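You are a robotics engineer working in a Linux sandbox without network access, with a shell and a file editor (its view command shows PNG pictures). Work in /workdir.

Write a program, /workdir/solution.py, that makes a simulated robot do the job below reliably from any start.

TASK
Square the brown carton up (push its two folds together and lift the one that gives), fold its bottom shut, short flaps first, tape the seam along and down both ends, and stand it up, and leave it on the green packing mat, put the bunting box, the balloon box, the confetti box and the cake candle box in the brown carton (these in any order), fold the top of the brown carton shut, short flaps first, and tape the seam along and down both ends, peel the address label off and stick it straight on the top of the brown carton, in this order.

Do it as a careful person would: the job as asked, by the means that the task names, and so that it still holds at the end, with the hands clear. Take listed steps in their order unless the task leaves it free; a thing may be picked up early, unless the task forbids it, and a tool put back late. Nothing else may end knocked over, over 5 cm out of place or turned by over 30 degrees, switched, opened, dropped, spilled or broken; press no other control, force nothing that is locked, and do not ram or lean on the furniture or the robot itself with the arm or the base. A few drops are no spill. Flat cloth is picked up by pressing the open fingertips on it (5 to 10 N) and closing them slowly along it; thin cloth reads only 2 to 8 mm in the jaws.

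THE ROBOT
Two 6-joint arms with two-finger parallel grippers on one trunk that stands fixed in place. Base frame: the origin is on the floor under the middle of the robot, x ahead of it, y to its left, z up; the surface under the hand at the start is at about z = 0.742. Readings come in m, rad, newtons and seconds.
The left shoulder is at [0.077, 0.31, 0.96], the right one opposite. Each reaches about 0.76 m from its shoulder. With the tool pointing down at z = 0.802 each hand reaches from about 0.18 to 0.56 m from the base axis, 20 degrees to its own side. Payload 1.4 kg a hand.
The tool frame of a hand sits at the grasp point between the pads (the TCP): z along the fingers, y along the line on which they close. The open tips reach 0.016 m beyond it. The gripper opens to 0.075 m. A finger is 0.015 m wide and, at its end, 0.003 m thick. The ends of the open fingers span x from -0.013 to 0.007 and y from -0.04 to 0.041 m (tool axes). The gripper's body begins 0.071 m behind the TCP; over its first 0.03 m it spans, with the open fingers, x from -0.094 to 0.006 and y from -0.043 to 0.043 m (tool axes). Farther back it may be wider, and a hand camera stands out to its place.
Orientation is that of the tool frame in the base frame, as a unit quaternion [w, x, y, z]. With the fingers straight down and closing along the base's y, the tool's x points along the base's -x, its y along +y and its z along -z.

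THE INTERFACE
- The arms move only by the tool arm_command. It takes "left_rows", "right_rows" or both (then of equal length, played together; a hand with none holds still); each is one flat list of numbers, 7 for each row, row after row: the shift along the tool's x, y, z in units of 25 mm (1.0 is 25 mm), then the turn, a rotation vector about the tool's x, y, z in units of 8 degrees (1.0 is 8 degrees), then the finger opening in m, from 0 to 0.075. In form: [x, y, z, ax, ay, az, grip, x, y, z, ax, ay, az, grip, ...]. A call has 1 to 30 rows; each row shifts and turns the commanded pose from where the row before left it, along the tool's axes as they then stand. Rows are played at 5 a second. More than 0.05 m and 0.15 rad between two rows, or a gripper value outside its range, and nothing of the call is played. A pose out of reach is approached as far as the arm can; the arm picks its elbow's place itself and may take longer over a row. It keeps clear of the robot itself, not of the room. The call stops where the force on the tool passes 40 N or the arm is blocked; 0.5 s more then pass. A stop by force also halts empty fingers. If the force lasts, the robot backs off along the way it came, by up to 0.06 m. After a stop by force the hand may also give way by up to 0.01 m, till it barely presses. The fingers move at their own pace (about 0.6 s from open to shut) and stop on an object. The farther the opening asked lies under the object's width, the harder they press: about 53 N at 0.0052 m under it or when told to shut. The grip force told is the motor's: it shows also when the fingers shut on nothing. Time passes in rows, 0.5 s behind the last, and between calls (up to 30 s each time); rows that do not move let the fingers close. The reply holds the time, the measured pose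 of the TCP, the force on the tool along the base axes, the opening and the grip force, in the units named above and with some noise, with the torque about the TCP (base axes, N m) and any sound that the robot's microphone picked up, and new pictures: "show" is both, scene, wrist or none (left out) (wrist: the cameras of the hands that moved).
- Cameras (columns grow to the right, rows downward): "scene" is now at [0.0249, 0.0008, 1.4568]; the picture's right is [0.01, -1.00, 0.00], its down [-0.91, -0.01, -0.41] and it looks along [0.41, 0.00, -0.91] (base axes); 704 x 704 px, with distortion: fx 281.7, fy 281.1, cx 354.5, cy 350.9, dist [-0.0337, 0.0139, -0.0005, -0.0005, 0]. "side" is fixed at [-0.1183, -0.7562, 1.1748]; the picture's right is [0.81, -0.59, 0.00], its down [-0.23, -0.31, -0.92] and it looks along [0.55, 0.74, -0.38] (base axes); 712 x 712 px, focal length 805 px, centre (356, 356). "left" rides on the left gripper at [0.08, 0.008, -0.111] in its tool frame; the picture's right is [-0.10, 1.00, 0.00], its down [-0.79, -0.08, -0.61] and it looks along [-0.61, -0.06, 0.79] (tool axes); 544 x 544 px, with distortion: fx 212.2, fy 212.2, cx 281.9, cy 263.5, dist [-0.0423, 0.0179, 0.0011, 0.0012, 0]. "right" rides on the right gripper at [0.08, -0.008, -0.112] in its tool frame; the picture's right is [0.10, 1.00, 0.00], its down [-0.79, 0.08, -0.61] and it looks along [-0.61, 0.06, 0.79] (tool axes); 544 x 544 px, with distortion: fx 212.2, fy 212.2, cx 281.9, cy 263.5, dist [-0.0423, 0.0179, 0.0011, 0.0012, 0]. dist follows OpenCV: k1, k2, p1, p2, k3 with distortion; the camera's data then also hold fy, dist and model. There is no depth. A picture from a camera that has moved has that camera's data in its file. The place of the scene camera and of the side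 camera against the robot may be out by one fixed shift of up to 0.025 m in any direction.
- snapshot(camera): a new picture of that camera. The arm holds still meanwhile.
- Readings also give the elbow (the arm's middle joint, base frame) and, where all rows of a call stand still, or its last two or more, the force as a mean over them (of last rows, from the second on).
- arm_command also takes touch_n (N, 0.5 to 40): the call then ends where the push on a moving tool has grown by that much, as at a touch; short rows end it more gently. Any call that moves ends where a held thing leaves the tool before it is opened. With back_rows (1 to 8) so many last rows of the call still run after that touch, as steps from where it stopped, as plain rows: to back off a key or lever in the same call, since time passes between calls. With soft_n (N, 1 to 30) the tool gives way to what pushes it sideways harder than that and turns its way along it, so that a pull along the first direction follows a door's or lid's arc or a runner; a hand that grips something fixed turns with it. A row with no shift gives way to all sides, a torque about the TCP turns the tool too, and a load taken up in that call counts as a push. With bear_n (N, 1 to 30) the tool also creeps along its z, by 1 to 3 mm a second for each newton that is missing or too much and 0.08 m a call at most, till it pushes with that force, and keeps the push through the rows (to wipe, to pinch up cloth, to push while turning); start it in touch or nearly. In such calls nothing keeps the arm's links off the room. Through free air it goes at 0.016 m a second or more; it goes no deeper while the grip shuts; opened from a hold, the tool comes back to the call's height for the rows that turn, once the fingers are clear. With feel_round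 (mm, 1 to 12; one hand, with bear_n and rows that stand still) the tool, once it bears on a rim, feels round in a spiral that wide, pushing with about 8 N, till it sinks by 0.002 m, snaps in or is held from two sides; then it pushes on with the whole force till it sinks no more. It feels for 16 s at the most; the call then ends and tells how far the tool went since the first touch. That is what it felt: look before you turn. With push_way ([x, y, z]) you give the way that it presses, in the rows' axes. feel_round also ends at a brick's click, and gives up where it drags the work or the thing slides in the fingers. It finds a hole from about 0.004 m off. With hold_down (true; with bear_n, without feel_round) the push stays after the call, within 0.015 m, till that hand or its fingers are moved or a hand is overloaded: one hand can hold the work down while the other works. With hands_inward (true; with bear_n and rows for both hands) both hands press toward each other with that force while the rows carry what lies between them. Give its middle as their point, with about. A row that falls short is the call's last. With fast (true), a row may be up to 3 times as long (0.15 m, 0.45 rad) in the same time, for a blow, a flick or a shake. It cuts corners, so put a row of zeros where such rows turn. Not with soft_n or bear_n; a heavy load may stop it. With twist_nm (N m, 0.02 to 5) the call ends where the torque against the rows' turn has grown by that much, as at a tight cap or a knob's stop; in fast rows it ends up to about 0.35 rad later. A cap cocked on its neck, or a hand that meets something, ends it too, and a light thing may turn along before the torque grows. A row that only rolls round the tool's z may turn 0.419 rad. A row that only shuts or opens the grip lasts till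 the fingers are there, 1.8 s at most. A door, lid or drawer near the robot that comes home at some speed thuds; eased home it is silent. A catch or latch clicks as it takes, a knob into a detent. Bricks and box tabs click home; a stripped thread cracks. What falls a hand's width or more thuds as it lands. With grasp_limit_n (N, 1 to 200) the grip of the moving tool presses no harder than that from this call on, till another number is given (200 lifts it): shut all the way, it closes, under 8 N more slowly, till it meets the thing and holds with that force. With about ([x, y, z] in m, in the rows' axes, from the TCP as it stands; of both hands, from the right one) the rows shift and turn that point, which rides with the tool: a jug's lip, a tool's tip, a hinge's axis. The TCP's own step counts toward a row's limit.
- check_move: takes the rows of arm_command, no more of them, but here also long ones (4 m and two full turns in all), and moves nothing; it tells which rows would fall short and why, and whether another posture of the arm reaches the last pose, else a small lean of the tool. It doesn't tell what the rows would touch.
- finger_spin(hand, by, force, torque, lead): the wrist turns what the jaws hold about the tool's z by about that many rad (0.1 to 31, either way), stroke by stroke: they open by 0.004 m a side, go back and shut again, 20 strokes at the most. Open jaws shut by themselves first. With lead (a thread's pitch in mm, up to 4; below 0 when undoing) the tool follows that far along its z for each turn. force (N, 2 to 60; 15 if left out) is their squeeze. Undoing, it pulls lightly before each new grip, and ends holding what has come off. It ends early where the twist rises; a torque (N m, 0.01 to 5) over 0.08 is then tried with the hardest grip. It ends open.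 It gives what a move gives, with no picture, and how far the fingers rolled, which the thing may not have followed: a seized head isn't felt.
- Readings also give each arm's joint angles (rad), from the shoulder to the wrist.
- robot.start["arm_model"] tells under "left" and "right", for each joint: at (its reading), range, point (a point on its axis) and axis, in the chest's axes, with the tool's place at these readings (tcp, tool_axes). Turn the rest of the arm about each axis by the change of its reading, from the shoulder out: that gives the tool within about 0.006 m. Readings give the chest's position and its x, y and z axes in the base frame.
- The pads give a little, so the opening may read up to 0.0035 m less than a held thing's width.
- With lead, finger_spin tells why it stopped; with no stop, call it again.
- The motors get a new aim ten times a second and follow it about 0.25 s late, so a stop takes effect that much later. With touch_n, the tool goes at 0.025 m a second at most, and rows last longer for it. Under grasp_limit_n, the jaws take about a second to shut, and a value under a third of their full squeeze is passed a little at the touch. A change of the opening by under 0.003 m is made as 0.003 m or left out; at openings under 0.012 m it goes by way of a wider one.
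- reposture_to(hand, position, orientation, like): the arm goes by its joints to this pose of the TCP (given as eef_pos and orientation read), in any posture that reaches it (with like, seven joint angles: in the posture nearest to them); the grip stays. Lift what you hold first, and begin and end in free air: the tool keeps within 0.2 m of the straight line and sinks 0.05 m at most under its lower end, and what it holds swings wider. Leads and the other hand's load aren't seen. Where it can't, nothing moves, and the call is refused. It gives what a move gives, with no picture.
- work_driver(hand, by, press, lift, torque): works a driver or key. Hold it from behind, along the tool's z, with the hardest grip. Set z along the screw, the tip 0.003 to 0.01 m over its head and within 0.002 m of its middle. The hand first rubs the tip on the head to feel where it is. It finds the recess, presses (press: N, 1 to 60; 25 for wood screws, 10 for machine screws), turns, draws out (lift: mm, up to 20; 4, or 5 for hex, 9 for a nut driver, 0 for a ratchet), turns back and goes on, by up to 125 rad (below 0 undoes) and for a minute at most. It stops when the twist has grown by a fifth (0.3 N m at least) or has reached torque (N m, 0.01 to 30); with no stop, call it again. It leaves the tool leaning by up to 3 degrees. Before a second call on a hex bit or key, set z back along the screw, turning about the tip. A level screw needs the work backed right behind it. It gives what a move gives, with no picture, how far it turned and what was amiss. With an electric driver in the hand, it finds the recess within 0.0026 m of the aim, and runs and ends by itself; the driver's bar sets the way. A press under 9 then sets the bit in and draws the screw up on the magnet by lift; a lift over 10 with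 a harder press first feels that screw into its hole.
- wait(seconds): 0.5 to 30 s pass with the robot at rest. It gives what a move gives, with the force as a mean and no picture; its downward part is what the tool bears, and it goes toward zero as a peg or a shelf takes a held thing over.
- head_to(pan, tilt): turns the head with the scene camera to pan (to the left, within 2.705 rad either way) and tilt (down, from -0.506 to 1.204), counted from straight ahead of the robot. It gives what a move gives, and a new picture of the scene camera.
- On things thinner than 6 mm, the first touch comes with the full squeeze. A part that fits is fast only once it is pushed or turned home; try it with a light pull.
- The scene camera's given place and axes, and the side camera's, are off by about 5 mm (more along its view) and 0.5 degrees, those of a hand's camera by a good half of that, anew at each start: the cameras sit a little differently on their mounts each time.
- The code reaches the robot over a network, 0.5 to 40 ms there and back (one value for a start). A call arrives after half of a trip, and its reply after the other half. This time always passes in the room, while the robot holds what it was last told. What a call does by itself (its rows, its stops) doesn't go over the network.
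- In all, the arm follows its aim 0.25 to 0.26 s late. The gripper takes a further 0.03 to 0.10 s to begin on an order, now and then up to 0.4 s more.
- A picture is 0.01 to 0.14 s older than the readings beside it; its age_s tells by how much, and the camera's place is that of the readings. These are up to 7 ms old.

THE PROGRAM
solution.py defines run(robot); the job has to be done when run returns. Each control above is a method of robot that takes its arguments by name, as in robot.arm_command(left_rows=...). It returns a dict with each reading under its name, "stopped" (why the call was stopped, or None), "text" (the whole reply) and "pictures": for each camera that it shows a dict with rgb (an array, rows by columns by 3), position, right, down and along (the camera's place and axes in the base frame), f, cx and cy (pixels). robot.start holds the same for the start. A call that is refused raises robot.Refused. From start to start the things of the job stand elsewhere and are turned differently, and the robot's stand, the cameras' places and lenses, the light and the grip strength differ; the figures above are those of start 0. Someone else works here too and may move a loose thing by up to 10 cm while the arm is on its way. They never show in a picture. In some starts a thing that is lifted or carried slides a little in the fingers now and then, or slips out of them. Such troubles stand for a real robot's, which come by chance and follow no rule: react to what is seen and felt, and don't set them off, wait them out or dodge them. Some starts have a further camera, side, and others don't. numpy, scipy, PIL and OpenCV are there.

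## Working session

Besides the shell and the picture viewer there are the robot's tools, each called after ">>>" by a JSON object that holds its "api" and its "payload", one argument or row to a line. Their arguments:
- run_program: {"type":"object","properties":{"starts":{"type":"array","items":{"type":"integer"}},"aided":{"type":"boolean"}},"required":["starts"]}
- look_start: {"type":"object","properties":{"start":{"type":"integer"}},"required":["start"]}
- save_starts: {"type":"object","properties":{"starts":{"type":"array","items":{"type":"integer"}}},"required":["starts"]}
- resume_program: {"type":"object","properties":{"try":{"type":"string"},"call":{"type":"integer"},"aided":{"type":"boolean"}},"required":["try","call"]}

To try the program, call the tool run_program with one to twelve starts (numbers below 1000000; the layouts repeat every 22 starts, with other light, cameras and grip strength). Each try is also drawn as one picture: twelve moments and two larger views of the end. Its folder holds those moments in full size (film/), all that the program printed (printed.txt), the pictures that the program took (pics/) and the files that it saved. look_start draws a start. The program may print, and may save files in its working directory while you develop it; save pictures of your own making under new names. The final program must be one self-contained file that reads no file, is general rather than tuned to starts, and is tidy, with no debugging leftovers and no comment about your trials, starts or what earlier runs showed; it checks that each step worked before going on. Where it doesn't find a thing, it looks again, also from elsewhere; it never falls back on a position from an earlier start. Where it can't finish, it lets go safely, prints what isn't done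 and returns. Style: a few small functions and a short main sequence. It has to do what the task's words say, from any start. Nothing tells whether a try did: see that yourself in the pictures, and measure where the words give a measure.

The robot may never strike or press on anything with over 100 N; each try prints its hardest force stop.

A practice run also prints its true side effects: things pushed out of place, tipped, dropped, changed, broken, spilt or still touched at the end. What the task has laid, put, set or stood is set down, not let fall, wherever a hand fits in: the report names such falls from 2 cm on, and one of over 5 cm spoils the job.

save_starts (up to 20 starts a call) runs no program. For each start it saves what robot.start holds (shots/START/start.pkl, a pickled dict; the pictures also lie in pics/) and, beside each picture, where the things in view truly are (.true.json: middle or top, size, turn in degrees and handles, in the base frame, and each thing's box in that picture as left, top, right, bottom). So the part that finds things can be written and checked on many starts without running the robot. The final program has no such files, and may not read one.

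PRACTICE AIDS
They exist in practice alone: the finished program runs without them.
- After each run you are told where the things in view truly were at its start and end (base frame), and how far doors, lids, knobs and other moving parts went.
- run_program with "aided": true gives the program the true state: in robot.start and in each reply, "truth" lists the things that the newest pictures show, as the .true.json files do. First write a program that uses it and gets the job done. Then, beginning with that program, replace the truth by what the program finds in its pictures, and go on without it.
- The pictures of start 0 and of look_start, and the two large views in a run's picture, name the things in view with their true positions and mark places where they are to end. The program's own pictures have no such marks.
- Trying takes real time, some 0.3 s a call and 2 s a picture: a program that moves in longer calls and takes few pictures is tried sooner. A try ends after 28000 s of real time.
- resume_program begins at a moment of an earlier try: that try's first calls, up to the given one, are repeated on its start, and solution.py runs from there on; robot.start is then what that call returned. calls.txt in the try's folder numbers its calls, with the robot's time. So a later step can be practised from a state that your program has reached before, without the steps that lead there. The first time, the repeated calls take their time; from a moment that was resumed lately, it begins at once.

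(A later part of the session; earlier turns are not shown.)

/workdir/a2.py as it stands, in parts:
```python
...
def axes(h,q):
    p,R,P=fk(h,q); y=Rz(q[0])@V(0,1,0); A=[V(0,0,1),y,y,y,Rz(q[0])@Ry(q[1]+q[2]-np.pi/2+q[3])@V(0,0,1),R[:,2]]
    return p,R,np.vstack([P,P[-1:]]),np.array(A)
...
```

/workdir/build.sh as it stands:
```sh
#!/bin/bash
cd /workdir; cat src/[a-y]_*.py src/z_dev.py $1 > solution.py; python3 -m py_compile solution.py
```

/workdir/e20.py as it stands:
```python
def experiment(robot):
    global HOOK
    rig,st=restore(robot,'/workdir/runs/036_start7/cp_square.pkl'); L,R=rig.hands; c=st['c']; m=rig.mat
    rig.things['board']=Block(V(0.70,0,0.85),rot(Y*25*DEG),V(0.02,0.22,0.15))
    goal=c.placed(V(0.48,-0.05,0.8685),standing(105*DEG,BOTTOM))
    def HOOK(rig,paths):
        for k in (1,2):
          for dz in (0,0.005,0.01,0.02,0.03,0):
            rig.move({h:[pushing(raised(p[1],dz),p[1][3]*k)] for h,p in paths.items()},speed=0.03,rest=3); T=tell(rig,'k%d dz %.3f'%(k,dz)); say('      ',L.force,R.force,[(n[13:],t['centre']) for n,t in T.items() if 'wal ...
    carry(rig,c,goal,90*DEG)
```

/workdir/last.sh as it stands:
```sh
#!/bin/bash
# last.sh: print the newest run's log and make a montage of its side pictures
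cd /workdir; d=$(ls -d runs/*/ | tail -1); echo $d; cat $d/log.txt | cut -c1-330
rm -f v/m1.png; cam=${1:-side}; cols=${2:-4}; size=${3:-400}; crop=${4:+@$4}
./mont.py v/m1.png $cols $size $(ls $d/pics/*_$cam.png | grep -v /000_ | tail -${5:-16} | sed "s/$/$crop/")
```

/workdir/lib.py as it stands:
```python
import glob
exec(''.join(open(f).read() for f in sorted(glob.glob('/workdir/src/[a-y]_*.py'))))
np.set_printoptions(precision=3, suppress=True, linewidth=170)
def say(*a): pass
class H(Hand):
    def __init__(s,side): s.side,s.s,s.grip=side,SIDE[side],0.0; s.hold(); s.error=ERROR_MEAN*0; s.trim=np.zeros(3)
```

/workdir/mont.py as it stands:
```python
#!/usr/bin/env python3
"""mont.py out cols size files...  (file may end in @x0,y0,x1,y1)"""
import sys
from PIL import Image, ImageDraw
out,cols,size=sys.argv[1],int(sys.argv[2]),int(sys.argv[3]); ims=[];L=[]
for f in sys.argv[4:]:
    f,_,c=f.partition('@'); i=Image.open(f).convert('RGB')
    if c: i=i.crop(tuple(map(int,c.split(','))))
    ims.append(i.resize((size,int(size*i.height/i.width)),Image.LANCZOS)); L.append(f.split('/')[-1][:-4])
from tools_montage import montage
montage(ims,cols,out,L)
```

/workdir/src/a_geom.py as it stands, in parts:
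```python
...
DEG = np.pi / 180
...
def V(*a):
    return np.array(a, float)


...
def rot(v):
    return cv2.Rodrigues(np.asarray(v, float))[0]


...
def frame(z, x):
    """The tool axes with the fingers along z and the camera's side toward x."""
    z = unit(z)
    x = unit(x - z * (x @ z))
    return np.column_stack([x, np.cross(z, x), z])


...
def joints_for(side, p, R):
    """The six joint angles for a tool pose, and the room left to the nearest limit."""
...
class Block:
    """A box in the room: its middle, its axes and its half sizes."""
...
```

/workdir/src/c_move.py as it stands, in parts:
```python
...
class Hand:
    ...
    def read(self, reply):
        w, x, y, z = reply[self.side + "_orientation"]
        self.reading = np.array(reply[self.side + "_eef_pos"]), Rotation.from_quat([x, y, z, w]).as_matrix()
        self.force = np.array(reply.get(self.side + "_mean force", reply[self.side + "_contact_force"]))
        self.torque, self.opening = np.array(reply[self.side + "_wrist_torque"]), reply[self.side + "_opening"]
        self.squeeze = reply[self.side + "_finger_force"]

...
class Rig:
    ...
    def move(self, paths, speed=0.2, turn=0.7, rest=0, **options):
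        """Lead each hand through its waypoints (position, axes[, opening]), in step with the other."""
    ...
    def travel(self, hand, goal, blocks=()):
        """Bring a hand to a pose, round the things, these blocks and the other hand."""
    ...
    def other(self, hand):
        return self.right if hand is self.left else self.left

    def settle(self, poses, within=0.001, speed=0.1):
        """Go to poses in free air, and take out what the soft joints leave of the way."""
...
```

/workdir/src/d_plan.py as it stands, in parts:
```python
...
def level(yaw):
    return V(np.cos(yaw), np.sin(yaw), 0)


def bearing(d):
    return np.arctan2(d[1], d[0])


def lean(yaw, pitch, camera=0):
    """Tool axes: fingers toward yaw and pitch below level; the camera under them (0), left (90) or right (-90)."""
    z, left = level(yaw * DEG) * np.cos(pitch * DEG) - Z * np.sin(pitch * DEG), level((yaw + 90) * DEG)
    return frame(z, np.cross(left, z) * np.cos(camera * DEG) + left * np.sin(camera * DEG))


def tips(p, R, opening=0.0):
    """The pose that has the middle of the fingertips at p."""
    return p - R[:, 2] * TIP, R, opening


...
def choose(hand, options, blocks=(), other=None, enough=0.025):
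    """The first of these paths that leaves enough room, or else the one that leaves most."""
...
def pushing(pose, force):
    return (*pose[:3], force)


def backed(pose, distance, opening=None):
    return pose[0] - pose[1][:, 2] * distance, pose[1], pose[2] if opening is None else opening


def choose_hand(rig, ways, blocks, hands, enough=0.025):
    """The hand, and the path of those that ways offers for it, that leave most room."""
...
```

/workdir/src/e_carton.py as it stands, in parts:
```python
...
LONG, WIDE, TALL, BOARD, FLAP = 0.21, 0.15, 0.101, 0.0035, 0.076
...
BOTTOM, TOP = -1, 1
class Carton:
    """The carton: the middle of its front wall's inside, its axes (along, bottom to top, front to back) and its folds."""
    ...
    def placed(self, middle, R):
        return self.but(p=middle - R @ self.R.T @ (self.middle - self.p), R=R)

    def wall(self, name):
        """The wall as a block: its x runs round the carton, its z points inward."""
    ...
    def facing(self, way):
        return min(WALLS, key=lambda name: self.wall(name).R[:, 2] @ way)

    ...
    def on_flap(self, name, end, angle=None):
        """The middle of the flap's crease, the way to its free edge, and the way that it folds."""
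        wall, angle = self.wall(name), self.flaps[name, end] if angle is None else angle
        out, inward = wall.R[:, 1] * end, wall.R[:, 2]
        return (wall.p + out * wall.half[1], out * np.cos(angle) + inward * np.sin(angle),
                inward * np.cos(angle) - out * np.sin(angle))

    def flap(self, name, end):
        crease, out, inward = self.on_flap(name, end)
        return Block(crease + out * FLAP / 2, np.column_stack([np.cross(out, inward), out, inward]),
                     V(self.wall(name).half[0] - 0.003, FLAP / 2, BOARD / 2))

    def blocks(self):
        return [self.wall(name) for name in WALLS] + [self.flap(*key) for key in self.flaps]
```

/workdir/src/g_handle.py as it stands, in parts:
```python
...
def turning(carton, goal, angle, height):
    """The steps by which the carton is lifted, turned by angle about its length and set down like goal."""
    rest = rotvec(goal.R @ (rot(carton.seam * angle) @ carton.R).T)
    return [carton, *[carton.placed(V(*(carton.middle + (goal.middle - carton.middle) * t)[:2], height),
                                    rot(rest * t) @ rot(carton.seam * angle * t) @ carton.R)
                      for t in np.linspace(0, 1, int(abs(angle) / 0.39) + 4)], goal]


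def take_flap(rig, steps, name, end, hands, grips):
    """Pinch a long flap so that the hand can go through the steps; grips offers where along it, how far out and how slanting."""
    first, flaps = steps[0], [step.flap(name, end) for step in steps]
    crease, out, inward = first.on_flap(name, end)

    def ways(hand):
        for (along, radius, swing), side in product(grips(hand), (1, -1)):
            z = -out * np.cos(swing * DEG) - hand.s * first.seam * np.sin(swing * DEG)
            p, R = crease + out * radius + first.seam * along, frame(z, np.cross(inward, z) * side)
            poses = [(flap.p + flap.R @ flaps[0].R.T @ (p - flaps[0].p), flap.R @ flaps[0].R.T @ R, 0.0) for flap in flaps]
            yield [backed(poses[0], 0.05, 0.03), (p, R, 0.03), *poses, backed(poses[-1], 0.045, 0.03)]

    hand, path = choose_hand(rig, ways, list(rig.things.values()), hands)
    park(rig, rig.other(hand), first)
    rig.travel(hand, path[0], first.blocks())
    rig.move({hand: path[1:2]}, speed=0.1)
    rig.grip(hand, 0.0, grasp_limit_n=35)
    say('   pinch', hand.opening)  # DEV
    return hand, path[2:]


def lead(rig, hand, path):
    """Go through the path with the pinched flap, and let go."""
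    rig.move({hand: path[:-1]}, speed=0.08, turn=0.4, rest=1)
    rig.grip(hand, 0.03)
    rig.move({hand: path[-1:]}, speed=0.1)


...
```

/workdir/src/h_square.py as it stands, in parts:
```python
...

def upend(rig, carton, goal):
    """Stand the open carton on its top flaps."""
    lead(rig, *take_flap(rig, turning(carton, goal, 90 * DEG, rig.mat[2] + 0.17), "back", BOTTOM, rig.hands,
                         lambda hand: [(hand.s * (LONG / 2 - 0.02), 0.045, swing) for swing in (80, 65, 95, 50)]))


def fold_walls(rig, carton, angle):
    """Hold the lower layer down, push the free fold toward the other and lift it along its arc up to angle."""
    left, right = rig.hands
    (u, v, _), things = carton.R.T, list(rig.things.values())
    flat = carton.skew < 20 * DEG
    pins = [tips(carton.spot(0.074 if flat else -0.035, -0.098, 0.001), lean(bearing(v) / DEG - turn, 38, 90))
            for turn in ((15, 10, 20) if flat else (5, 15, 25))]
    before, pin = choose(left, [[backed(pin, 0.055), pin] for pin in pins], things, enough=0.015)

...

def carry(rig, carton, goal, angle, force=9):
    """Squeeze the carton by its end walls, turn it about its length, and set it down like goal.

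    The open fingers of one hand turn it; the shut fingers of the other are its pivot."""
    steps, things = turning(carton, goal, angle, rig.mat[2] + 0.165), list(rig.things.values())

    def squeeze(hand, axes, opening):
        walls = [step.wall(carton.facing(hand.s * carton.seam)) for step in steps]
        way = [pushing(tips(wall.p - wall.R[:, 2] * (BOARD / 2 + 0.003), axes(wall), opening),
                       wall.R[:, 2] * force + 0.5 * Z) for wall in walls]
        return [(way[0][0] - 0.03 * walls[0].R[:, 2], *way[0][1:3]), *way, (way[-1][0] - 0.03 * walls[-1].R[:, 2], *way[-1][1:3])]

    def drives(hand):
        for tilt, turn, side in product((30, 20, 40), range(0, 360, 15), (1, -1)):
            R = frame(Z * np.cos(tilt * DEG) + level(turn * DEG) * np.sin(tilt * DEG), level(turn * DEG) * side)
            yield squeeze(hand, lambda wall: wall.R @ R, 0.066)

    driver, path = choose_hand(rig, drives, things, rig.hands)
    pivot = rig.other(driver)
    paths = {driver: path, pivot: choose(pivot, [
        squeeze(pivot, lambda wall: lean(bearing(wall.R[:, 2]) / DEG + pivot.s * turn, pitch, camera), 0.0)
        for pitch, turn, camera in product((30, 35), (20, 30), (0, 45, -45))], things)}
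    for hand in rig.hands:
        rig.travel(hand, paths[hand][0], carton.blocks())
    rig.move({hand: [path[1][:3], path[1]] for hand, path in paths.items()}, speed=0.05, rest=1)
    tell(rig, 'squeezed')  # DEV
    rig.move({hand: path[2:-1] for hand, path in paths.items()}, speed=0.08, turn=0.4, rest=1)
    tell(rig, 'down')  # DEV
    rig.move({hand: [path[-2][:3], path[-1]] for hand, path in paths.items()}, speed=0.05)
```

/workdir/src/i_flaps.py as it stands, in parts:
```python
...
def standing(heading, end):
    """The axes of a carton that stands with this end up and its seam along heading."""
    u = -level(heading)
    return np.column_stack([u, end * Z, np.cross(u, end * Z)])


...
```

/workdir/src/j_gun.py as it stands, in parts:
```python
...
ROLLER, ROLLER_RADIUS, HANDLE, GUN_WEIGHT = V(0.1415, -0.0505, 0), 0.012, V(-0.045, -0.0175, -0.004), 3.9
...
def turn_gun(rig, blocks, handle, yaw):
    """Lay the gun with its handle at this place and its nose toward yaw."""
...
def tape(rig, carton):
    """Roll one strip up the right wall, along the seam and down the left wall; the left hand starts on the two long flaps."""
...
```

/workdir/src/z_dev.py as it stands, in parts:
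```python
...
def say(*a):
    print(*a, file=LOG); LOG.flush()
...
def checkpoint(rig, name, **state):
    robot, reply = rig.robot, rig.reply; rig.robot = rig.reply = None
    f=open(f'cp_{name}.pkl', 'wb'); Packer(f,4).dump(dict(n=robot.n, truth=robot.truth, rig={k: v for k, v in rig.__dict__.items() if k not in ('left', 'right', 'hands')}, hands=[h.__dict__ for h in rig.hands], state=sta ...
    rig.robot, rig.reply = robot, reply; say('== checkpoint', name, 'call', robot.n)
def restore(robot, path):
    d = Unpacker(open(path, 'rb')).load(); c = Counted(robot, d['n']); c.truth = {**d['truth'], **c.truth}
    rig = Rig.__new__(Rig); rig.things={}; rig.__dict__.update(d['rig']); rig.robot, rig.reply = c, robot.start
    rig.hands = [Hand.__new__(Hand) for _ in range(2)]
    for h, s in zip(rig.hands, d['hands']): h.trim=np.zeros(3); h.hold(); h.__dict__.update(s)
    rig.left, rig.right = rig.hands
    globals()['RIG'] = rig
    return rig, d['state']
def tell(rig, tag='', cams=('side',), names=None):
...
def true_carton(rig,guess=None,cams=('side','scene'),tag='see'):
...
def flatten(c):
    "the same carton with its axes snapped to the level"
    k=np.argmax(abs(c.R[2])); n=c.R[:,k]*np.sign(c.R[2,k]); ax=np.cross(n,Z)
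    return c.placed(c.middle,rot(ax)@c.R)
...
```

```bash
cd /workdir; python3 - <<'E'
s=open('src/h_square.py').read()
i=s.index('def carry(')
s=s[:i]+'''def lay_over(rig, carton, goal):
    """Squeeze the taped carton by its end walls and lay it on its far wall, like goal.

    The open fingers of one hand turn it; the shut fingers of the other are its pivot."""
    steps, things = turning(carton, goal, 90 * DEG, rig.mat[2] + 0.165), list(rig.things.values())

    def squeeze(hand, axes, opening):
        walls = [step.wall(carton.facing(hand.s * carton.seam)) for step in steps]
        way = [pushing(tips(wall.p - wall.R[:, 2] * (BOARD / 2 + 0.002), axes(wall), opening),
                       wall.R[:, 2] * 12 + 0.5 * Z) for wall in walls]
        return [(way[0][0] - 0.03 * walls[0].R[:, 2], *way[0][1:3]), *way, (way[-1][0] - 0.03 * walls[-1].R[:, 2], *way[-1][1:3])]

    def astride(wall, hand, roll, turn):
        y, z = wall.R @ level(roll * DEG), lean(bearing(wall.R[:, 2]) / DEG + hand.s * turn, 33)[:, 2]
        return frame(z - y * (z @ y), np.cross(y, z))

    driver, path = choose_hand(rig, lambda hand: [squeeze(hand, lambda wall: astride(wall, hand, roll, turn), 0.06)
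                                                  for turn in (15, 30, 0) for roll in range(0, 360, 15)], things, rig.hands)
    pivot = rig.other(driver)
    paths = {driver: path, pivot: choose(pivot, [
        squeeze(pivot, lambda wall: lean(bearing(wall.R[:, 2]) / DEG + pivot.s * turn, pitch, camera), 0.0)
        for pitch, turn, camera in product((25, 35), (15, 30), (0, 45, -45))], things)}
    for hand in rig.hands:
        rig.travel(hand, paths[hand][0], carton.blocks())
    rig.settle({hand: path[0] for hand, path in paths.items()}, within=0.002)
    rig.move({hand: [path[1][:3], path[1]] for hand, path in paths.items()}, speed=0.05, rest=1)
    tell(rig, 'squeezed')  # DEV
    rig.move({hand: path[2:-1] for hand, path in paths.items()}, speed=0.08, turn=0.4, rest=1)
    tell(rig, 'down')  # DEV
    rig.move({hand: [path[-2][:3], path[-1]] for hand, path in paths.items()}, speed=0.05)
'''
s=s.replace('''def upend(rig, carton, goal):
    """Stand the open carton on its top flaps."""
    lead(rig, *take_flap(rig, turning(carton, goal, 90 * DEG, rig.mat[2] + 0.17), "back", BOTTOM, rig.hands,''','''def upend(rig, carton, goal):
    """Stand the lying carton up like goal, by the upper one of the flaps that point toward the robot."""
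    lead(rig, *take_flap(rig, turning(carton, goal, 90 * DEG, rig.mat[2] + 0.17), carton.facing(Z), goal.upper, rig.hands,''')
open('src/h_square.py','w').write(s)
E
cat > e28.py <<'E'
def experiment(robot):
    global STEP
    rig,st=restore(robot,'/workdir/runs/049_start7/cp_long.pkl'); L,R=rig.hands; c=st['c']; m=rig.mat
    rig.things={k:b for k,b in rig.things.items() if b.half[0]<0.15 or k=='board'}
    rig.things['gun']=g=Block(V(0.564,-0.331,0.769),rot(14*DEG*Z),V(0.1535,0.0625,0.029)); h=g.p+g.R@HANDLE
    turn_gun(rig,c.blocks(),V(0.47,-0.38,h[2]),-85*DEG)
    tape(rig,c); c=flatten(true_carton(rig,c)); say(rig.robot.now.get('red tape gun'),rig.things['gun'].p)
    checkpoint(rig,'taped',c=c)
    g=c.placed(V(0.47,-0.02,m[2]+WIDE/2+BOARD),rot(Y*np.pi/2)@standing(90*DEG,BOTTOM)); say(g.R,c.R)
    STEP=3
    lay_over(rig,c,g); STEP=0
    c=flatten(true_carton(rig,g)); checkpoint(rig,'lying',c=c); say(c.middle,g.middle)
    g=c.placed(V(0.47,-0.04,m[2]+TALL/2+BOARD/2),rot(15*DEG*Z)@rot(Y*np.pi)@standing(90*DEG,BOTTOM))
    upend(rig,c,g)
    c=flatten(true_carton(rig,g)); checkpoint(rig,'upright',c=c); say(c.middle,g.middle,c.R)
E
./build.sh e28.py && ./dry.py
```

```text
EXC
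   choose right 0.040 [ 0.  0. -1.] [-0.97  -0.242 -0.   ] 
   gun grip 0.0
   choose right 0.047 [-0.  0. -1.] [ 0.087 -0.996 -0.   ] 
   gun grip 0.0
   choose right 0.048 [0.967 0.253 0.   ] [ 0.235 -0.897 -0.375] 
   choose left 0.032 [ 0.612 -0.354 -0.707] [-0.612  0.354 -0.707] 
None [ 0.491 -0.423  0.769]
== checkpoint taped call 228
 [-1.  0. -0.]
 [ 0. -0. -1.]] [[ 0.253 -0.     0.967]
 [-0.967  0.     0.253]
 [-0.    -1.     0.   ]]
   choose left 0.014 [ 0.05  -0.998 -0.043] [-0.966 -0.037 -0.255] J5@0 0.014, J4@4 0.017, table/ball16@11 0.028
   choose right -0.004 [ 0.4    0.903 -0.156] [ 0.881 -0.426 -0.207] blk6/ball32@10 -0.004
   choose right 0.030 [ 0.046  0.905 -0.423] [-0.721 -0.262 -0.641] 
== checkpoint lying call 237
   choose left -1.235 [-0.087 -0.996 -0.005] [ 0.995 -0.087  0.054] J4@0 -1.235, J5@3 0.014
   choose right -1.479 [0.422 0.906 0.023] [-0.905  0.423 -0.049] reach@10 -1.479, J4@0 -1.436
Traceback (most recent call last):
  File "solution.py", line 1154, in run
    try: experiment(robot)
  File "solution.py", line 1259, in experiment
    upend(rig,c,g)
    ~~~~~^^^^^^^^^
  File "solution.py", line 806, in upend
    lead(rig, *take_flap(rig, turning(carton, goal, 90 * DEG, rig.mat[2] + 0.17), carton.facing(Z), goal.upper, rig.hands,
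  File "solution.py", line 739, in take_flap
    hand, path = choose_hand(rig, ways, list(rig.things.values()), hands)
  File "solution.py", line 625, in choose_hand
    raise Failed("neither hand has room")
Failed: neither hand has room
```

```bash
cd /workdir; sed -i 's/V(0.47,-0.02,m\[2\]+WIDE/V(0.51,-0.02,m[2]+WIDE/' e28.py; ./build.sh e28.py && ./dry.py | tail -12; cat lay.py; python3 lay.py | cut -c1-250
```

```text
  File "solution.py", line 1259, in experiment
    upend(rig,c,g)
    ~~~~~^^^^^^^^^
  File "solution.py", line 806, in upend
    lead(rig, *take_flap(rig, turning(carton, goal, 90 * DEG, rig.mat[2] + 0.17), carton.facing(Z), goal.upper, rig.hands,
  File "solution.py", line 739, in take_flap
    hand, path = choose_hand(rig, ways, list(rig.things.values()), hands)
  File "solution.py", line 625, in choose_hand
    raise Failed("neither hand has room")
Failed: neither hand has room


import json,numpy as np,sys
from PIL import Image,ImageDraw
def truth0(i):
    T={}
    for c in ['scene','right','left','side']:
        for t in json.load(open(f'/workdir/shots/{i}/pics/000_{c}.true.json'))['things']: T[t['name']]=t
    return T
if __name__=='__main__':
    W,H=330,200; S=260; im=Image.new('RGB',(W*5,H*5),'white'); d=ImageDraw.Draw(im)
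    for i in range(22):
        T=truth0(i); ox,oy=(i%5)*W+W/2,(i//5)*H+H+0.12*S
        px=lambda p:(ox-p[1]*S,oy-p[0]*S)
        def rect(c,a,sx,sy,col,off=0,fill=None):
            u=np.array([np.cos(np.radians(a)),np.sin(np.radians(a))]); v=np.array([-u[1],u[0]]); c=np.array(c[:2])+off*u
            d.polygon([px(c+u*sx/2*a+v*sy/2*b) for a,b in((1,1),(1,-1),(-1,-1),(-1,1))],outline=col,fill=fill)
        m=T['green packing mat']['top']; rect(m,0,.32,.44,'green'); d.line([px((0.16,-.45)),px((0.16,.45))],fill='black'); d.line([px((m[0]-0.2,-.6)),px((m[0]-.2,.6))],fill='grey')
        c=T['brown carton']; rect(c['centre'],c['yaw'],.36,.253,'brown',0.075); rect(c['centre'],c['yaw'],.15,.1,'brown',-0.03)
        for n,col in(('bunting box','magenta'),('balloon box','lime'),('confetti box','gold'),('cake candle box','blue'),('label feeder','black'),('address label','grey')):
            if n in T: t=T[n]; rect(t['centre'],t['yaw'],t['size'][0],t['size'][1],col,fill=col if 'box' in n else None)
        if 'red tape gun' in T: t=T['red tape gun']; rect(t['centre'],t['yaw'],t['size'][0],t['size'][1],'red')
        d.text((ox-W/2+4,oy-H-0.12*S+4),'%d m=(%.3f,%.2f) yaw %d'%(i,m[0],m[1],c['yaw']),fill='black')
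    im.save('v/lay.png')
```

```bash
cd /workdir; ./dry.py | grep -A3 'lying call'; grep -n "upend" e1[5-9].py e2[0-4].py | head; grep -n "g=c.placed\|goal=" e1[7-9].py e20.py | head
```

```text
== checkpoint lying call 237
   choose left -1.318 [ 0.422 -0.906  0.023] [-0.905 -0.423 -0.049] J6@10 -1.318, J4@0 -1.257
   choose right -1.479 [0.422 0.906 0.023] [-0.905  0.423 -0.049] reach@10 -1.479, J4@0 -1.273
Traceback (most recent call last):
e19.py:10:    upend(rig,c,goal); c=flatten(true_carton(rig,goal))
e17.py:6:    goal=c.but(p=V(0.48,m[1]+0.075,c.p[2]),R=LYING); shift(rig,c,goal); c=flatten(true_carton(rig,goal))
e17.py:8:    goal=c.but(p=V(0.47,m[1]-0.03,c.p[2]),R=LYING); shift(rig,c,goal); c=flatten(true_carton(rig,goal))
e17.py:12:    goal=c.placed(V(0.47,m[1]-0.02,0.8685),np.column_stack([-Y,-Z,X]))
e19.py:5:    goal=c.placed(V(0.47,-0.05,0.8685),standing(105*DEG,BOTTOM))
e20.py:5:    goal=c.placed(V(0.48,-0.05,0.8685),standing(105*DEG,BOTTOM))
```

View /workdir/v/lay.png

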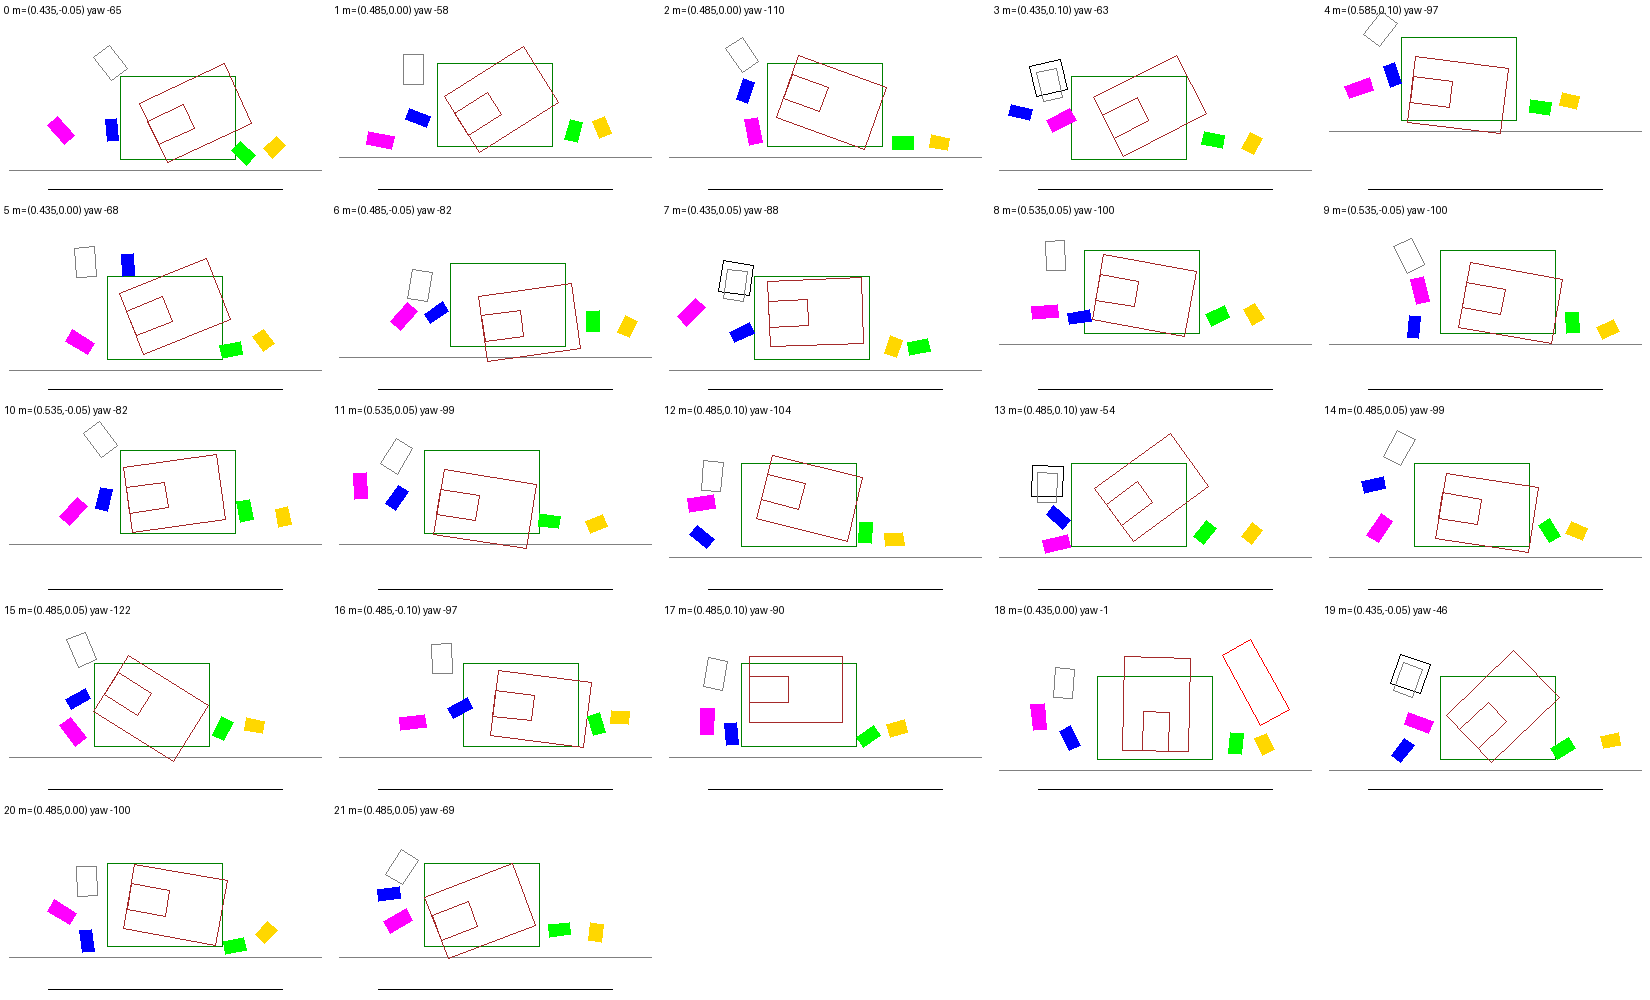

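```bash
cd /workdir; cat > k8.py <<'E'
from lib import *
L,R=H('left'),H('right'); mz=0.742
for cx,cy,psi in [(0.47,-0.02,90),(0.51,-0.02,90),(0.47,-0.04,105),(0.51,-0.04,105),(0.51,0.05,105)]:
    c=Carton(V(0,0,0),standing(90*DEG,BOTTOM),90*DEG); c=c.placed(V(cx,cy,mz+0.0785),rot((psi-90)*DEG*Z)@rot(Y*np.pi/2)@c.R)
    g=c.placed(V(0.47,-0.04,mz+0.052),rot(15*DEG*Z)@rot(Y*np.pi)@standing(90*DEG,BOTTOM))
    steps=turning(c,g,90*DEG,mz+0.13); name=c.facing(Z); flaps=[s.flap(name,TOP) for s in steps]; crease,out,inward=c.on_flap(name,TOP)
    print(cx,cy,psi)
    for sw,side in product((80,65,50,30),(1,-1)):
        z=-out*np.cos(sw*DEG)-c.seam*np.sin(sw*DEG); p,Rm=crease+out*0.045+c.seam*0.085,frame(z,np.cross(inward,z)*side)
        poses=[(f.p+f.R@flaps[0].R.T@(p-flaps[0].p),f.R@flaps[0].R.T@Rm,0.0) for f in flaps]
        print('  ',sw,side,np.array([joints_for('left',*q[:2])[1] for q in poses]).round(2),joints_for('left',*poses[0][:2])[0].round(2))
E
python3 k8.py
```

```text
0.47 -0.02 90
   80 1 [-0.07  0.12  0.34  0.21  0.04 -0.13 -0.32 -0.51 -0.72 -0.72] [-0.19  0.8   2.38 -1.6   0.37 -1.57]
   80 -1 [-0.37 -0.1   0.26  0.5   0.54  0.53  0.51  0.49  0.46  0.46] [-0.32  0.78  2.7  -1.91  0.49  1.57]
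   65 1 [-0.22  0.01  0.36  0.28  0.16  0.04 -0.09 -0.22 -0.35 -0.35] [-0.23  0.77  2.56 -1.76  0.66 -1.57]
   65 -1 [-0.49 -0.18  0.29  0.46  0.66  0.84  0.77  0.7   0.63  0.63] [-0.47  0.8   2.8  -2.03  0.9   1.57]
   50 1 [-0.37 -0.1   0.38  0.29  0.19  0.08 -0.01 -0.1  -0.18 -0.18] [-0.32  0.78  2.7  -1.91  1.02 -1.57]
   50 -1 [-0.54 -0.21  0.28  0.49  0.73  0.99  1.06  0.8   0.48  0.73] [-0.66  0.82  2.83 -2.07  1.36  1.57]
   30 1 [-0.52 -0.2   0.29  0.24  0.13  0.04 -0.03 -0.08 -0.11 -0.11] [-0.53  0.81  2.82 -2.06  1.58 -1.57]
   30 -1 [-0.43 -0.14  0.38  0.62  0.91  1.08  0.77  0.38  0.03  0.29] [-0.91  0.79  2.75 -1.97  1.95  1.57]
0.51 -0.02 90
   80 1 [ 0.06  0.22  0.36  0.21  0.05 -0.13 -0.31 -0.51 -0.72 -0.72] [-0.17  0.84  2.2  -1.48  0.35 -1.57]
   80 -1 [-0.22  0.01  0.32  0.5   0.52  0.52  0.51  0.49  0.46  0.46] [-0.27  0.77  2.55 -1.75  0.45  1.57]
   65 1 [-0.08  0.11  0.4   0.29  0.17  0.05 -0.08 -0.21 -0.35 -0.35] [-0.2   0.8   2.39 -1.62  0.64 -1.57]
   65 -1 [-0.33 -0.07  0.38  0.56  0.74  0.82  0.77  0.7   0.63  0.63] [-0.4   0.77  2.66 -1.86  0.84  1.57]
   50 1 [-0.22  0.01  0.4   0.3   0.2   0.09 -0.   -0.09 -0.18 -0.18] [-0.28  0.77  2.55 -1.75  0.97 -1.57]
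   50 -1 [-0.38 -0.1   0.39  0.58  0.8   1.01  1.05  0.76  0.48  0.73] [-0.57  0.78  2.71 -1.91  1.26  1.57]
   30 1 [-0.35 -0.09  0.38  0.26  0.15  0.06 -0.02 -0.07 -0.11 -0.11] [-0.46  0.77  2.69 -1.89  1.5  -1.57]
   30 -1 [-0.32 -0.06  0.48  0.7   0.96  1.06  0.71  0.34  0.03  0.29] [-0.79  0.77  2.65 -1.85  1.84  1.57]
0.47 -0.04 105
   80 1 [-0.23 -0.    0.19  0.13 -0.05 -0.21 -0.38 -0.55 -0.72 -0.72] [-0.4   0.77  2.57 -1.77  0.84 -1.57]
   80 -1 [-0.44 -0.15  0.19  0.42  0.56  0.71  0.62  0.54  0.46  0.46] [-0.68  0.79  2.76 -1.98  1.12  1.57]
   65 1 [-0.36 -0.09  0.25  0.18  0.04 -0.07 -0.18 -0.27 -0.35 -0.35] [-0.52  0.78  2.7  -1.9   1.22 -1.57]
   65 -1 [-0.44 -0.14  0.31  0.44  0.62  0.81  0.88  0.75  0.63  0.63] [-0.87  0.79  2.76 -1.97  1.57  1.57]
   50 1 [-0.44 -0.15  0.31  0.17  0.05 -0.04 -0.1  -0.15 -0.18 -0.18] [-0.69  0.79  2.76 -1.98  1.65 -1.57]
   50 -1 [-0.35 -0.08  0.39  0.54  0.74  0.96  1.15  0.85  0.48  0.73] [-1.03  0.77  2.68 -1.88  1.99  1.57]
   30 1 [-0.41 -0.12  0.25  0.08 -0.03 -0.09 -0.12 -0.13 -0.11 -0.11] [-0.93  0.78  2.74 -1.95  2.24 -1.57]
   30 -1 [-0.16  0.05  0.6   0.77  0.99  1.18  0.79  0.4   0.03  0.29] [-1.16  0.78  2.49 -1.7   2.47  1.57]
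0.51 -0.04 105
   80 1 [-0.1   0.1   0.26  0.13 -0.04 -0.21 -0.38 -0.55 -0.72 -0.72] [-0.36  0.79  2.42 -1.64  0.79 -1.57]
   80 -1 [-0.3  -0.05  0.23  0.48  0.64  0.7   0.61  0.53  0.46  0.46] [-0.59  0.77  2.64 -1.84  1.02  1.57]
   65 1 [-0.22  0.01  0.31  0.19  0.05 -0.07 -0.17 -0.27 -0.35 -0.35] [-0.45  0.77  2.56 -1.76  1.15 -1.57]
   65 -1 [-0.31 -0.06  0.35  0.53  0.69  0.87  0.87  0.74  0.63  0.63] [-0.75  0.77  2.65 -1.85  1.45  1.57]
   50 1 [-0.3  -0.05  0.33  0.18  0.07 -0.03 -0.1  -0.15 -0.18 -0.18] [-0.59  0.77  2.64 -1.84  1.55 -1.57]
   50 -1 [-0.25 -0.02  0.47  0.62  0.8   1.02  1.14  0.81  0.48  0.73] [-0.91  0.77  2.59 -1.79  1.87  1.57]
   30 1 [-0.3  -0.05  0.27  0.11 -0.01 -0.07 -0.11 -0.12 -0.11 -0.11] [-0.81  0.77  2.64 -1.84  2.12 -1.57]
   30 -1 [-0.1   0.1   0.67  0.83  1.05  1.09  0.72  0.37  0.03  0.29] [-1.04  0.79  2.41 -1.63  2.35  1.57]
0.51 0.05 105
   80 1 [-0.17  0.05  0.25  0.17  0.01 -0.16 -0.34 -0.53 -0.72 -0.72] [-0.08  0.78  2.5  -1.7   0.51 -1.57]
   80 -1 [-0.47 -0.16  0.21  0.42  0.58  0.59  0.55  0.5   0.46  0.46] [-0.26  0.8   2.78 -2.01  0.7   1.57]
   65 1 [-0.33 -0.07  0.29  0.24  0.12 -0.   -0.12 -0.23 -0.35 -0.35] [-0.14  0.77  2.66 -1.86  0.84 -1.57]
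   65 -1 [-0.56 -0.22  0.24  0.41  0.61  0.82  0.81  0.72  0.63  0.63] [-0.45  0.82  2.84 -2.1   1.15  1.57]
   50 1 [-0.47 -0.16  0.3   0.25  0.14  0.04 -0.04 -0.12 -0.18 -0.18] [-0.27  0.8   2.78 -2.01  1.23 -1.57]
   50 -1 [-0.55 -0.21  0.27  0.46  0.7   0.95  1.09  0.83  0.48  0.73] [-0.65  0.82  2.83 -2.08  1.61  1.57]
   30 1 [-0.57 -0.22  0.25  0.19  0.08 -0.   -0.06 -0.09 -0.11 -0.11] [-0.52  0.83  2.85 -2.11  1.83 -1.57]
   30 -1 [-0.38 -0.1   0.41  0.64  0.9   1.13  0.81  0.4   0.03  0.29] [-0.86  0.78  2.71 -1.92  2.17  1.57]
```

```bash
cd /workdir; python3 - <<'E'
s=open('src/g_handle.py').read()
s=s.replace('''def take_flap(rig, steps, name, end, hands, grips):
    """Pinch a long flap so that the hand can go through the steps; grips offers where along it, how far out and how slanting."""''','''def take_flap(rig, steps, name, end, hands, grips, dip=0.0):
    """Pinch a long flap so that the hand can go through the steps; grips offers where along it, how far out and how slanting.

    With dip, the hand comes turned ahead by that much about the crease."""''')
s=s.replace('''            yield [backed(poses[0], 0.05, 0.03), (p, R, 0.03), *poses, backed(poses[-1], 0.045, 0.03)]
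''','''            poses[0], opening = (p, rot(first.seam * dip) @ R, 0.0), 0.03 + 0.04 * dip
            yield [backed(poses[0], 0.05, opening), backed(poses[0], 0, opening), *poses, backed(poses[-1], 0.045, 0.03)]
''')
open('src/g_handle.py','w').write(s)
s=open('src/h_square.py').read()
i=s.index('def upend('); j=s.index('def fold_walls')
s=s[:i]+'''def upend(rig, carton, goal):
    """Stand the lying carton up like goal, by the upper one of the flaps that point toward the robot."""
    name, steps = carton.facing(Z), turning(carton, goal, 90 * DEG, rig.mat[2] + 0.17)
    dip = max(0.0, carton.flaps[name, goal.upper] + 28 * DEG)
    lead(rig, *take_flap(rig, steps[:1] + steps[1 + int(dip / 0.2):], name, goal.upper, rig.hands,
                         lambda hand: [(hand.s * (LONG / 2 - 0.02), 0.045, swing) for swing in (80, 65, 95, 50)], dip))


'''+s[j:]
open('src/h_square.py','w').write(s)
E
./build.sh e28.py && ./dry.py | tail -8
```

```text
== checkpoint lying call 237
   choose left 0.032 [ 0.153 -0.985 -0.082] [ 0.87   0.174 -0.462] 
   choose right -1.445 [ 0.568  0.766 -0.302] [-0.676  0.643  0.36 ] reach@8 -1.445, J4@7 -1.051
   pinch 0.0
== checkpoint upright call 246
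 [-0.966 -0.    -0.259]
 [ 0.     1.    -0.   ]]
```

>>> {"api": "resume_program", "payload": {
  "try": "049_start7",
  "call": 193,
  "aided": true
}}

```text
start 7: the program ran to its end; ended at 409 s after 54 calls; force stops 0; side effects: none; picture: runs/055_start7/film.png
truly, at the start (base frame, m): brown carton middle [0.454, 0.11, 0.744], turned -88.0 degrees; green packing mat top [0.435, 0.05, 0.742], turned -90.0 degrees; bunting box middle [0.458, 0.515, 0.755], turned 44.0 degrees; brown carton inside top [0.41, 0.109, 0.82], turned -88.0 degrees; balloon box middle [0.323, -0.36, 0.758], turned -169.0 degrees; confetti box middle [0.325, -0.263, 0.757], turned -109.0 degrees; cake candle box middle [0.379, 0.318, 0.751], turned 25.0 degrees; address label middle [0.562, 0.345, 0.816], turned -98.0 degrees; brown carton back bottom flap middle [0.37, -0.042, 0.753], turned to 0.0 degrees (shut 90.0, open 0.0); brown carton left bottom flap middle [0.369, 0.138, 0.75], turned to 0.0 degrees (shut 90.0, open 0.0); brown carton right bottom flap middle [0.374, -0.072, 0.746], turned to -0.0 degrees (shut 90.0, open 0.0); brown carton front bottom flap middle [0.366, 0.107, 0.744], turned to 0.0 degrees (shut 90.0, open 0.0); brown carton left wall middle [0.454, 0.14, 0.75], turned to 2.0 degrees (shut 90.0, open 0.0); brown carton back wall middle [0.459, -0.04, 0.753], turned to 178.0 degrees (shut 90.0, open 0.0); brown carton left top flap middle [0.539, 0.142, 0.75], turned to 0.0 degrees (shut 90.0, open 0.0); label feeder middle [0.588, 0.341, 0.777], turned -98.0 degrees
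truly, at the end (base frame, m): brown carton middle [0.413, -0.02, 0.868], turned -87.0 degrees; green packing mat top [0.435, 0.05, 0.742], turned -90.0 degrees; bunting box middle [0.458, 0.515, 0.755], turned 44.0 degrees; brown carton inside top [0.49, -0.017, 0.913], turned -87.0 degrees; balloon box middle [0.323, -0.36, 0.758], turned -169.0 degrees; confetti box middle [0.325, -0.263, 0.757], turned -109.0 degrees; cake candle box middle [0.379, 0.318, 0.751], turned 25.0 degrees; address label middle [0.562, 0.345, 0.816], turned -98.0 degrees; brown carton right wall middle [0.495, -0.127, 0.868], turned to 87.4 degrees (shut 90.0, open 0.0); brown carton right top flap middle [0.495, -0.127, 0.784], turned to 0.3 degrees (shut 90.0, open 0.0); brown carton left wall middle [0.485, 0.087, 0.868], turned to 87.4 degrees (shut 90.0, open 0.0); brown carton left top flap middle [0.485, 0.087, 0.784], turned to -0.0 degrees (shut 90.0, open 0.0); brown carton right bottom flap middle [0.495, -0.089, 0.915], turned to 90.0 degrees (shut 90.0, open 0.0); brown carton left bottom flap middle [0.485, 0.049, 0.915], turned to 90.0 degrees (shut 90.0, open 0.0); brown carton back wall middle [0.567, -0.02, 0.868], turned to 92.6 degrees (shut 90.0, open 0.0); brown carton back top flap middle [0.566, -0.02, 0.78], turned to 1.4 degrees (shut 90.0, open 0.0)
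truly, parts that move: brown carton back bottom flap turns from 90 (shut) to 0 (open) degrees: 0 at the start, 0 to 90.3 on the way, 90.3 at the end; brown carton left bottom flap turns from 90 (shut) to 0 (open) degrees: 0 at the start, 0 to 90 on the way, 90 at the end; brown carton right bottom flap turns from 90 (shut) to 0 (open) degrees: -0 at the start, -0 to 90 on the way, 90 at the end; brown carton front bottom flap turns from 90 (shut) to 0 (open) degrees: 0 at the start, 0 to 90.3 on the way, 90.3 at the end; brown carton left wall turns from 90 (shut) to 0 (open) degrees: 2 at the start, 2 to 87.4 on the way, 87.4 at the end; brown carton back wall turns from 90 (shut) to 0 (open) degrees: 178 at the start, 92.6 to 178 on the way, 92.6 at the end; brown carton left top flap turns from 90 (shut) to 0 (open) degrees: 0 at the start, 0 to 0 on the way, -0 at the end; brown carton right wall turns from 90 (shut) to 0 (open) degrees: 87.4 at the start, 87.4 to 87.4 on the way, 87.4 at the end
EXC
```

```bash
cd /workdir; ./last.sh side 4 400 100,110,540,550
```

```text
runs/055_start7/
   choose right 0.040 [ 0.  0. -1.] [-0.97  -0.242 -0.   ] 
   gun grip 0.0218
   choose right 0.047 [-0.  0. -1.] [ 0.087 -0.996 -0.   ] 
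   gun grip 0.0218
   [213] text: heard: rip, rip
   [214] text: heard: rip, rip
   choose right 0.048 [0.967 0.253 0.   ] [ 0.235 -0.897 -0.375] 
   [217] text: heard: rip, rip, rip, rip
   choose left 0.032 [ 0.612 -0.354 -0.707] [-0.612  0.354 -0.707] 
   [220] text: heard: rip, rip
   [223] text: heard: snap
[230] see L [0.363 0.42  1.201] [-0.  0. -1.] R [ 0.472 -0.381  0.822] [-2.  1. -1.] C [0.395, -0.064, 0.868] y-75.0 t90 bB=90 bT=2 fB=90 fT=1 rB=90 rwall=87
{'name': 'red tape gun', 'centre': [0.49, -0.42, 0.769], 'size': [0.307, 0.125, 0.058], 'yaw': -86.0, 'tilt': 0, 'foot_top_z': [0.74, 0.798], 'handles': [[0.466, -0.328, 0.769]]} [ 0.491 -0.423  0.769]
== checkpoint taped call 230
[[-0. -1.  0.]
 [-1.  0. -0.]
 [ 0. -0. -1.]] [[ 0.254 -0.     0.967]
 [-0.967  0.     0.254]
 [-0.    -1.    -0.   ]]
   choose left 0.014 [ 0.05  -0.998 -0.043] [-0.966 -0.037 -0.255] J5@0 0.014, blk4/ball28@11 0.023, J4@4 0.023
   choose right -0.004 [ 0.4    0.903 -0.156] [ 0.881 -0.426 -0.207] blk6/ball32@10 -0.004, J4@9 0.014
   choose right 0.027 [ 0.279  0.862 -0.423] [-0.765 -0.067 -0.641] 
[237] squeezed L [0.442 0.072 0.87 ] [-2. 10.  0.] R [ 0.488 -0.164  0.88 ] [  2. -10.   1.] C [0.393, -0.062, 0.869] y-77.0 t90 bB=90 fB=90 lB=90 lwall=87 rB=90 rwall=87
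[239] step0 L [0.45  0.08  0.907] [-2.  9. -1.] R [ 0.492 -0.156  0.919] [ 3. -9. -1.] C [0.407, -0.05, 0.938] y-78.0 t116 bB=90 fB=90 lB=90 lwall=87 rB=90 rwall=87
[241] step3 L [0.476 0.091 0.918] [-1. 11. -1.] R [ 0.499 -0.147  0.917] [  2. -11.  -0.] C [0.459, -0.034, 0.975] y-84.0 t154 bB=90 fB=90 lB=90 lwall=87 rB=90 rwall=87
[243] step6 L [0.504 0.1   0.837] [-1. 12.  0.] R [ 0.503 -0.138  0.834] [  0. -12.   2.] C [0.413, -0.022, 0.871] y-87.0 t90 bB=90 bT=2 lB=90 lwall=87 rB=90 rwall=87
[244] down L [0.504 0.1   0.837] [-1. 12.  0.] R [ 0.503 -0.138  0.834] [  0. -12.   2.] C [0.413, -0.022, 0.871] y-87.0 t90 bB=90 bT=2 lB=90 lwall=87 rB=90 rwall=87
[247] see L [0.508 0.136 0.826] [-1.  0. -0.] R [ 0.503 -0.173  0.83 ] [-0.  1. -0.] C [0.413, -0.02, 0.868] y-87.0 t90 bB=90 bT=1 lB=90 lwall=87 rB=90 rwall=87
== checkpoint lying call 247
[ 0.49  -0.02   0.868] [ 0.51  -0.02   0.821]
   choose left -1.676 [ 0.259 -0.895  0.363] [-0.444 -0.444 -0.778] J4@3 -1.676, J6@8 -1.607
   choose right -1.742 [0.174 0.915 0.363] [-0.483  0.4   -0.778] J4@3 -1.742
Traceback (most recent call last):
  File "solution.py", line 1159, in run
    try: experiment(robot)
         ~~~~~~~~~~^^^^^^^
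  File "solution.py", line 1264, in experiment
    upend(rig,c,g)
    ~~~~~^^^^^^^^^
  File "solution.py", line 811, in upend
    lead(rig, *take_flap(rig, steps[:1] + steps[1 + int(dip / 0.2):], name, goal.upper, rig.hands,
               ~~~~~~~~~^^^^^^^^^^^^^^^^^^^^^^^^^^^^^^^^^^^^^^^^^^^^^^^^^^^^^^^^^^^^^^^^^^^^^^^^^^
  File "solution.py", line 742, in take_flap
    hand, path = choose_hand(rig, ways, list(rig.things.values()), hands)
                 ~~~~~~~~~~~^^^^^^^^^^^^^^^^^^^^^^^^^^^^^^^^^^^^^^^^^^^^^
  File "solution.py", line 625, in choose_hand
    raise Failed("neither hand has room")
<run_path>.Failed: neither hand has room
```

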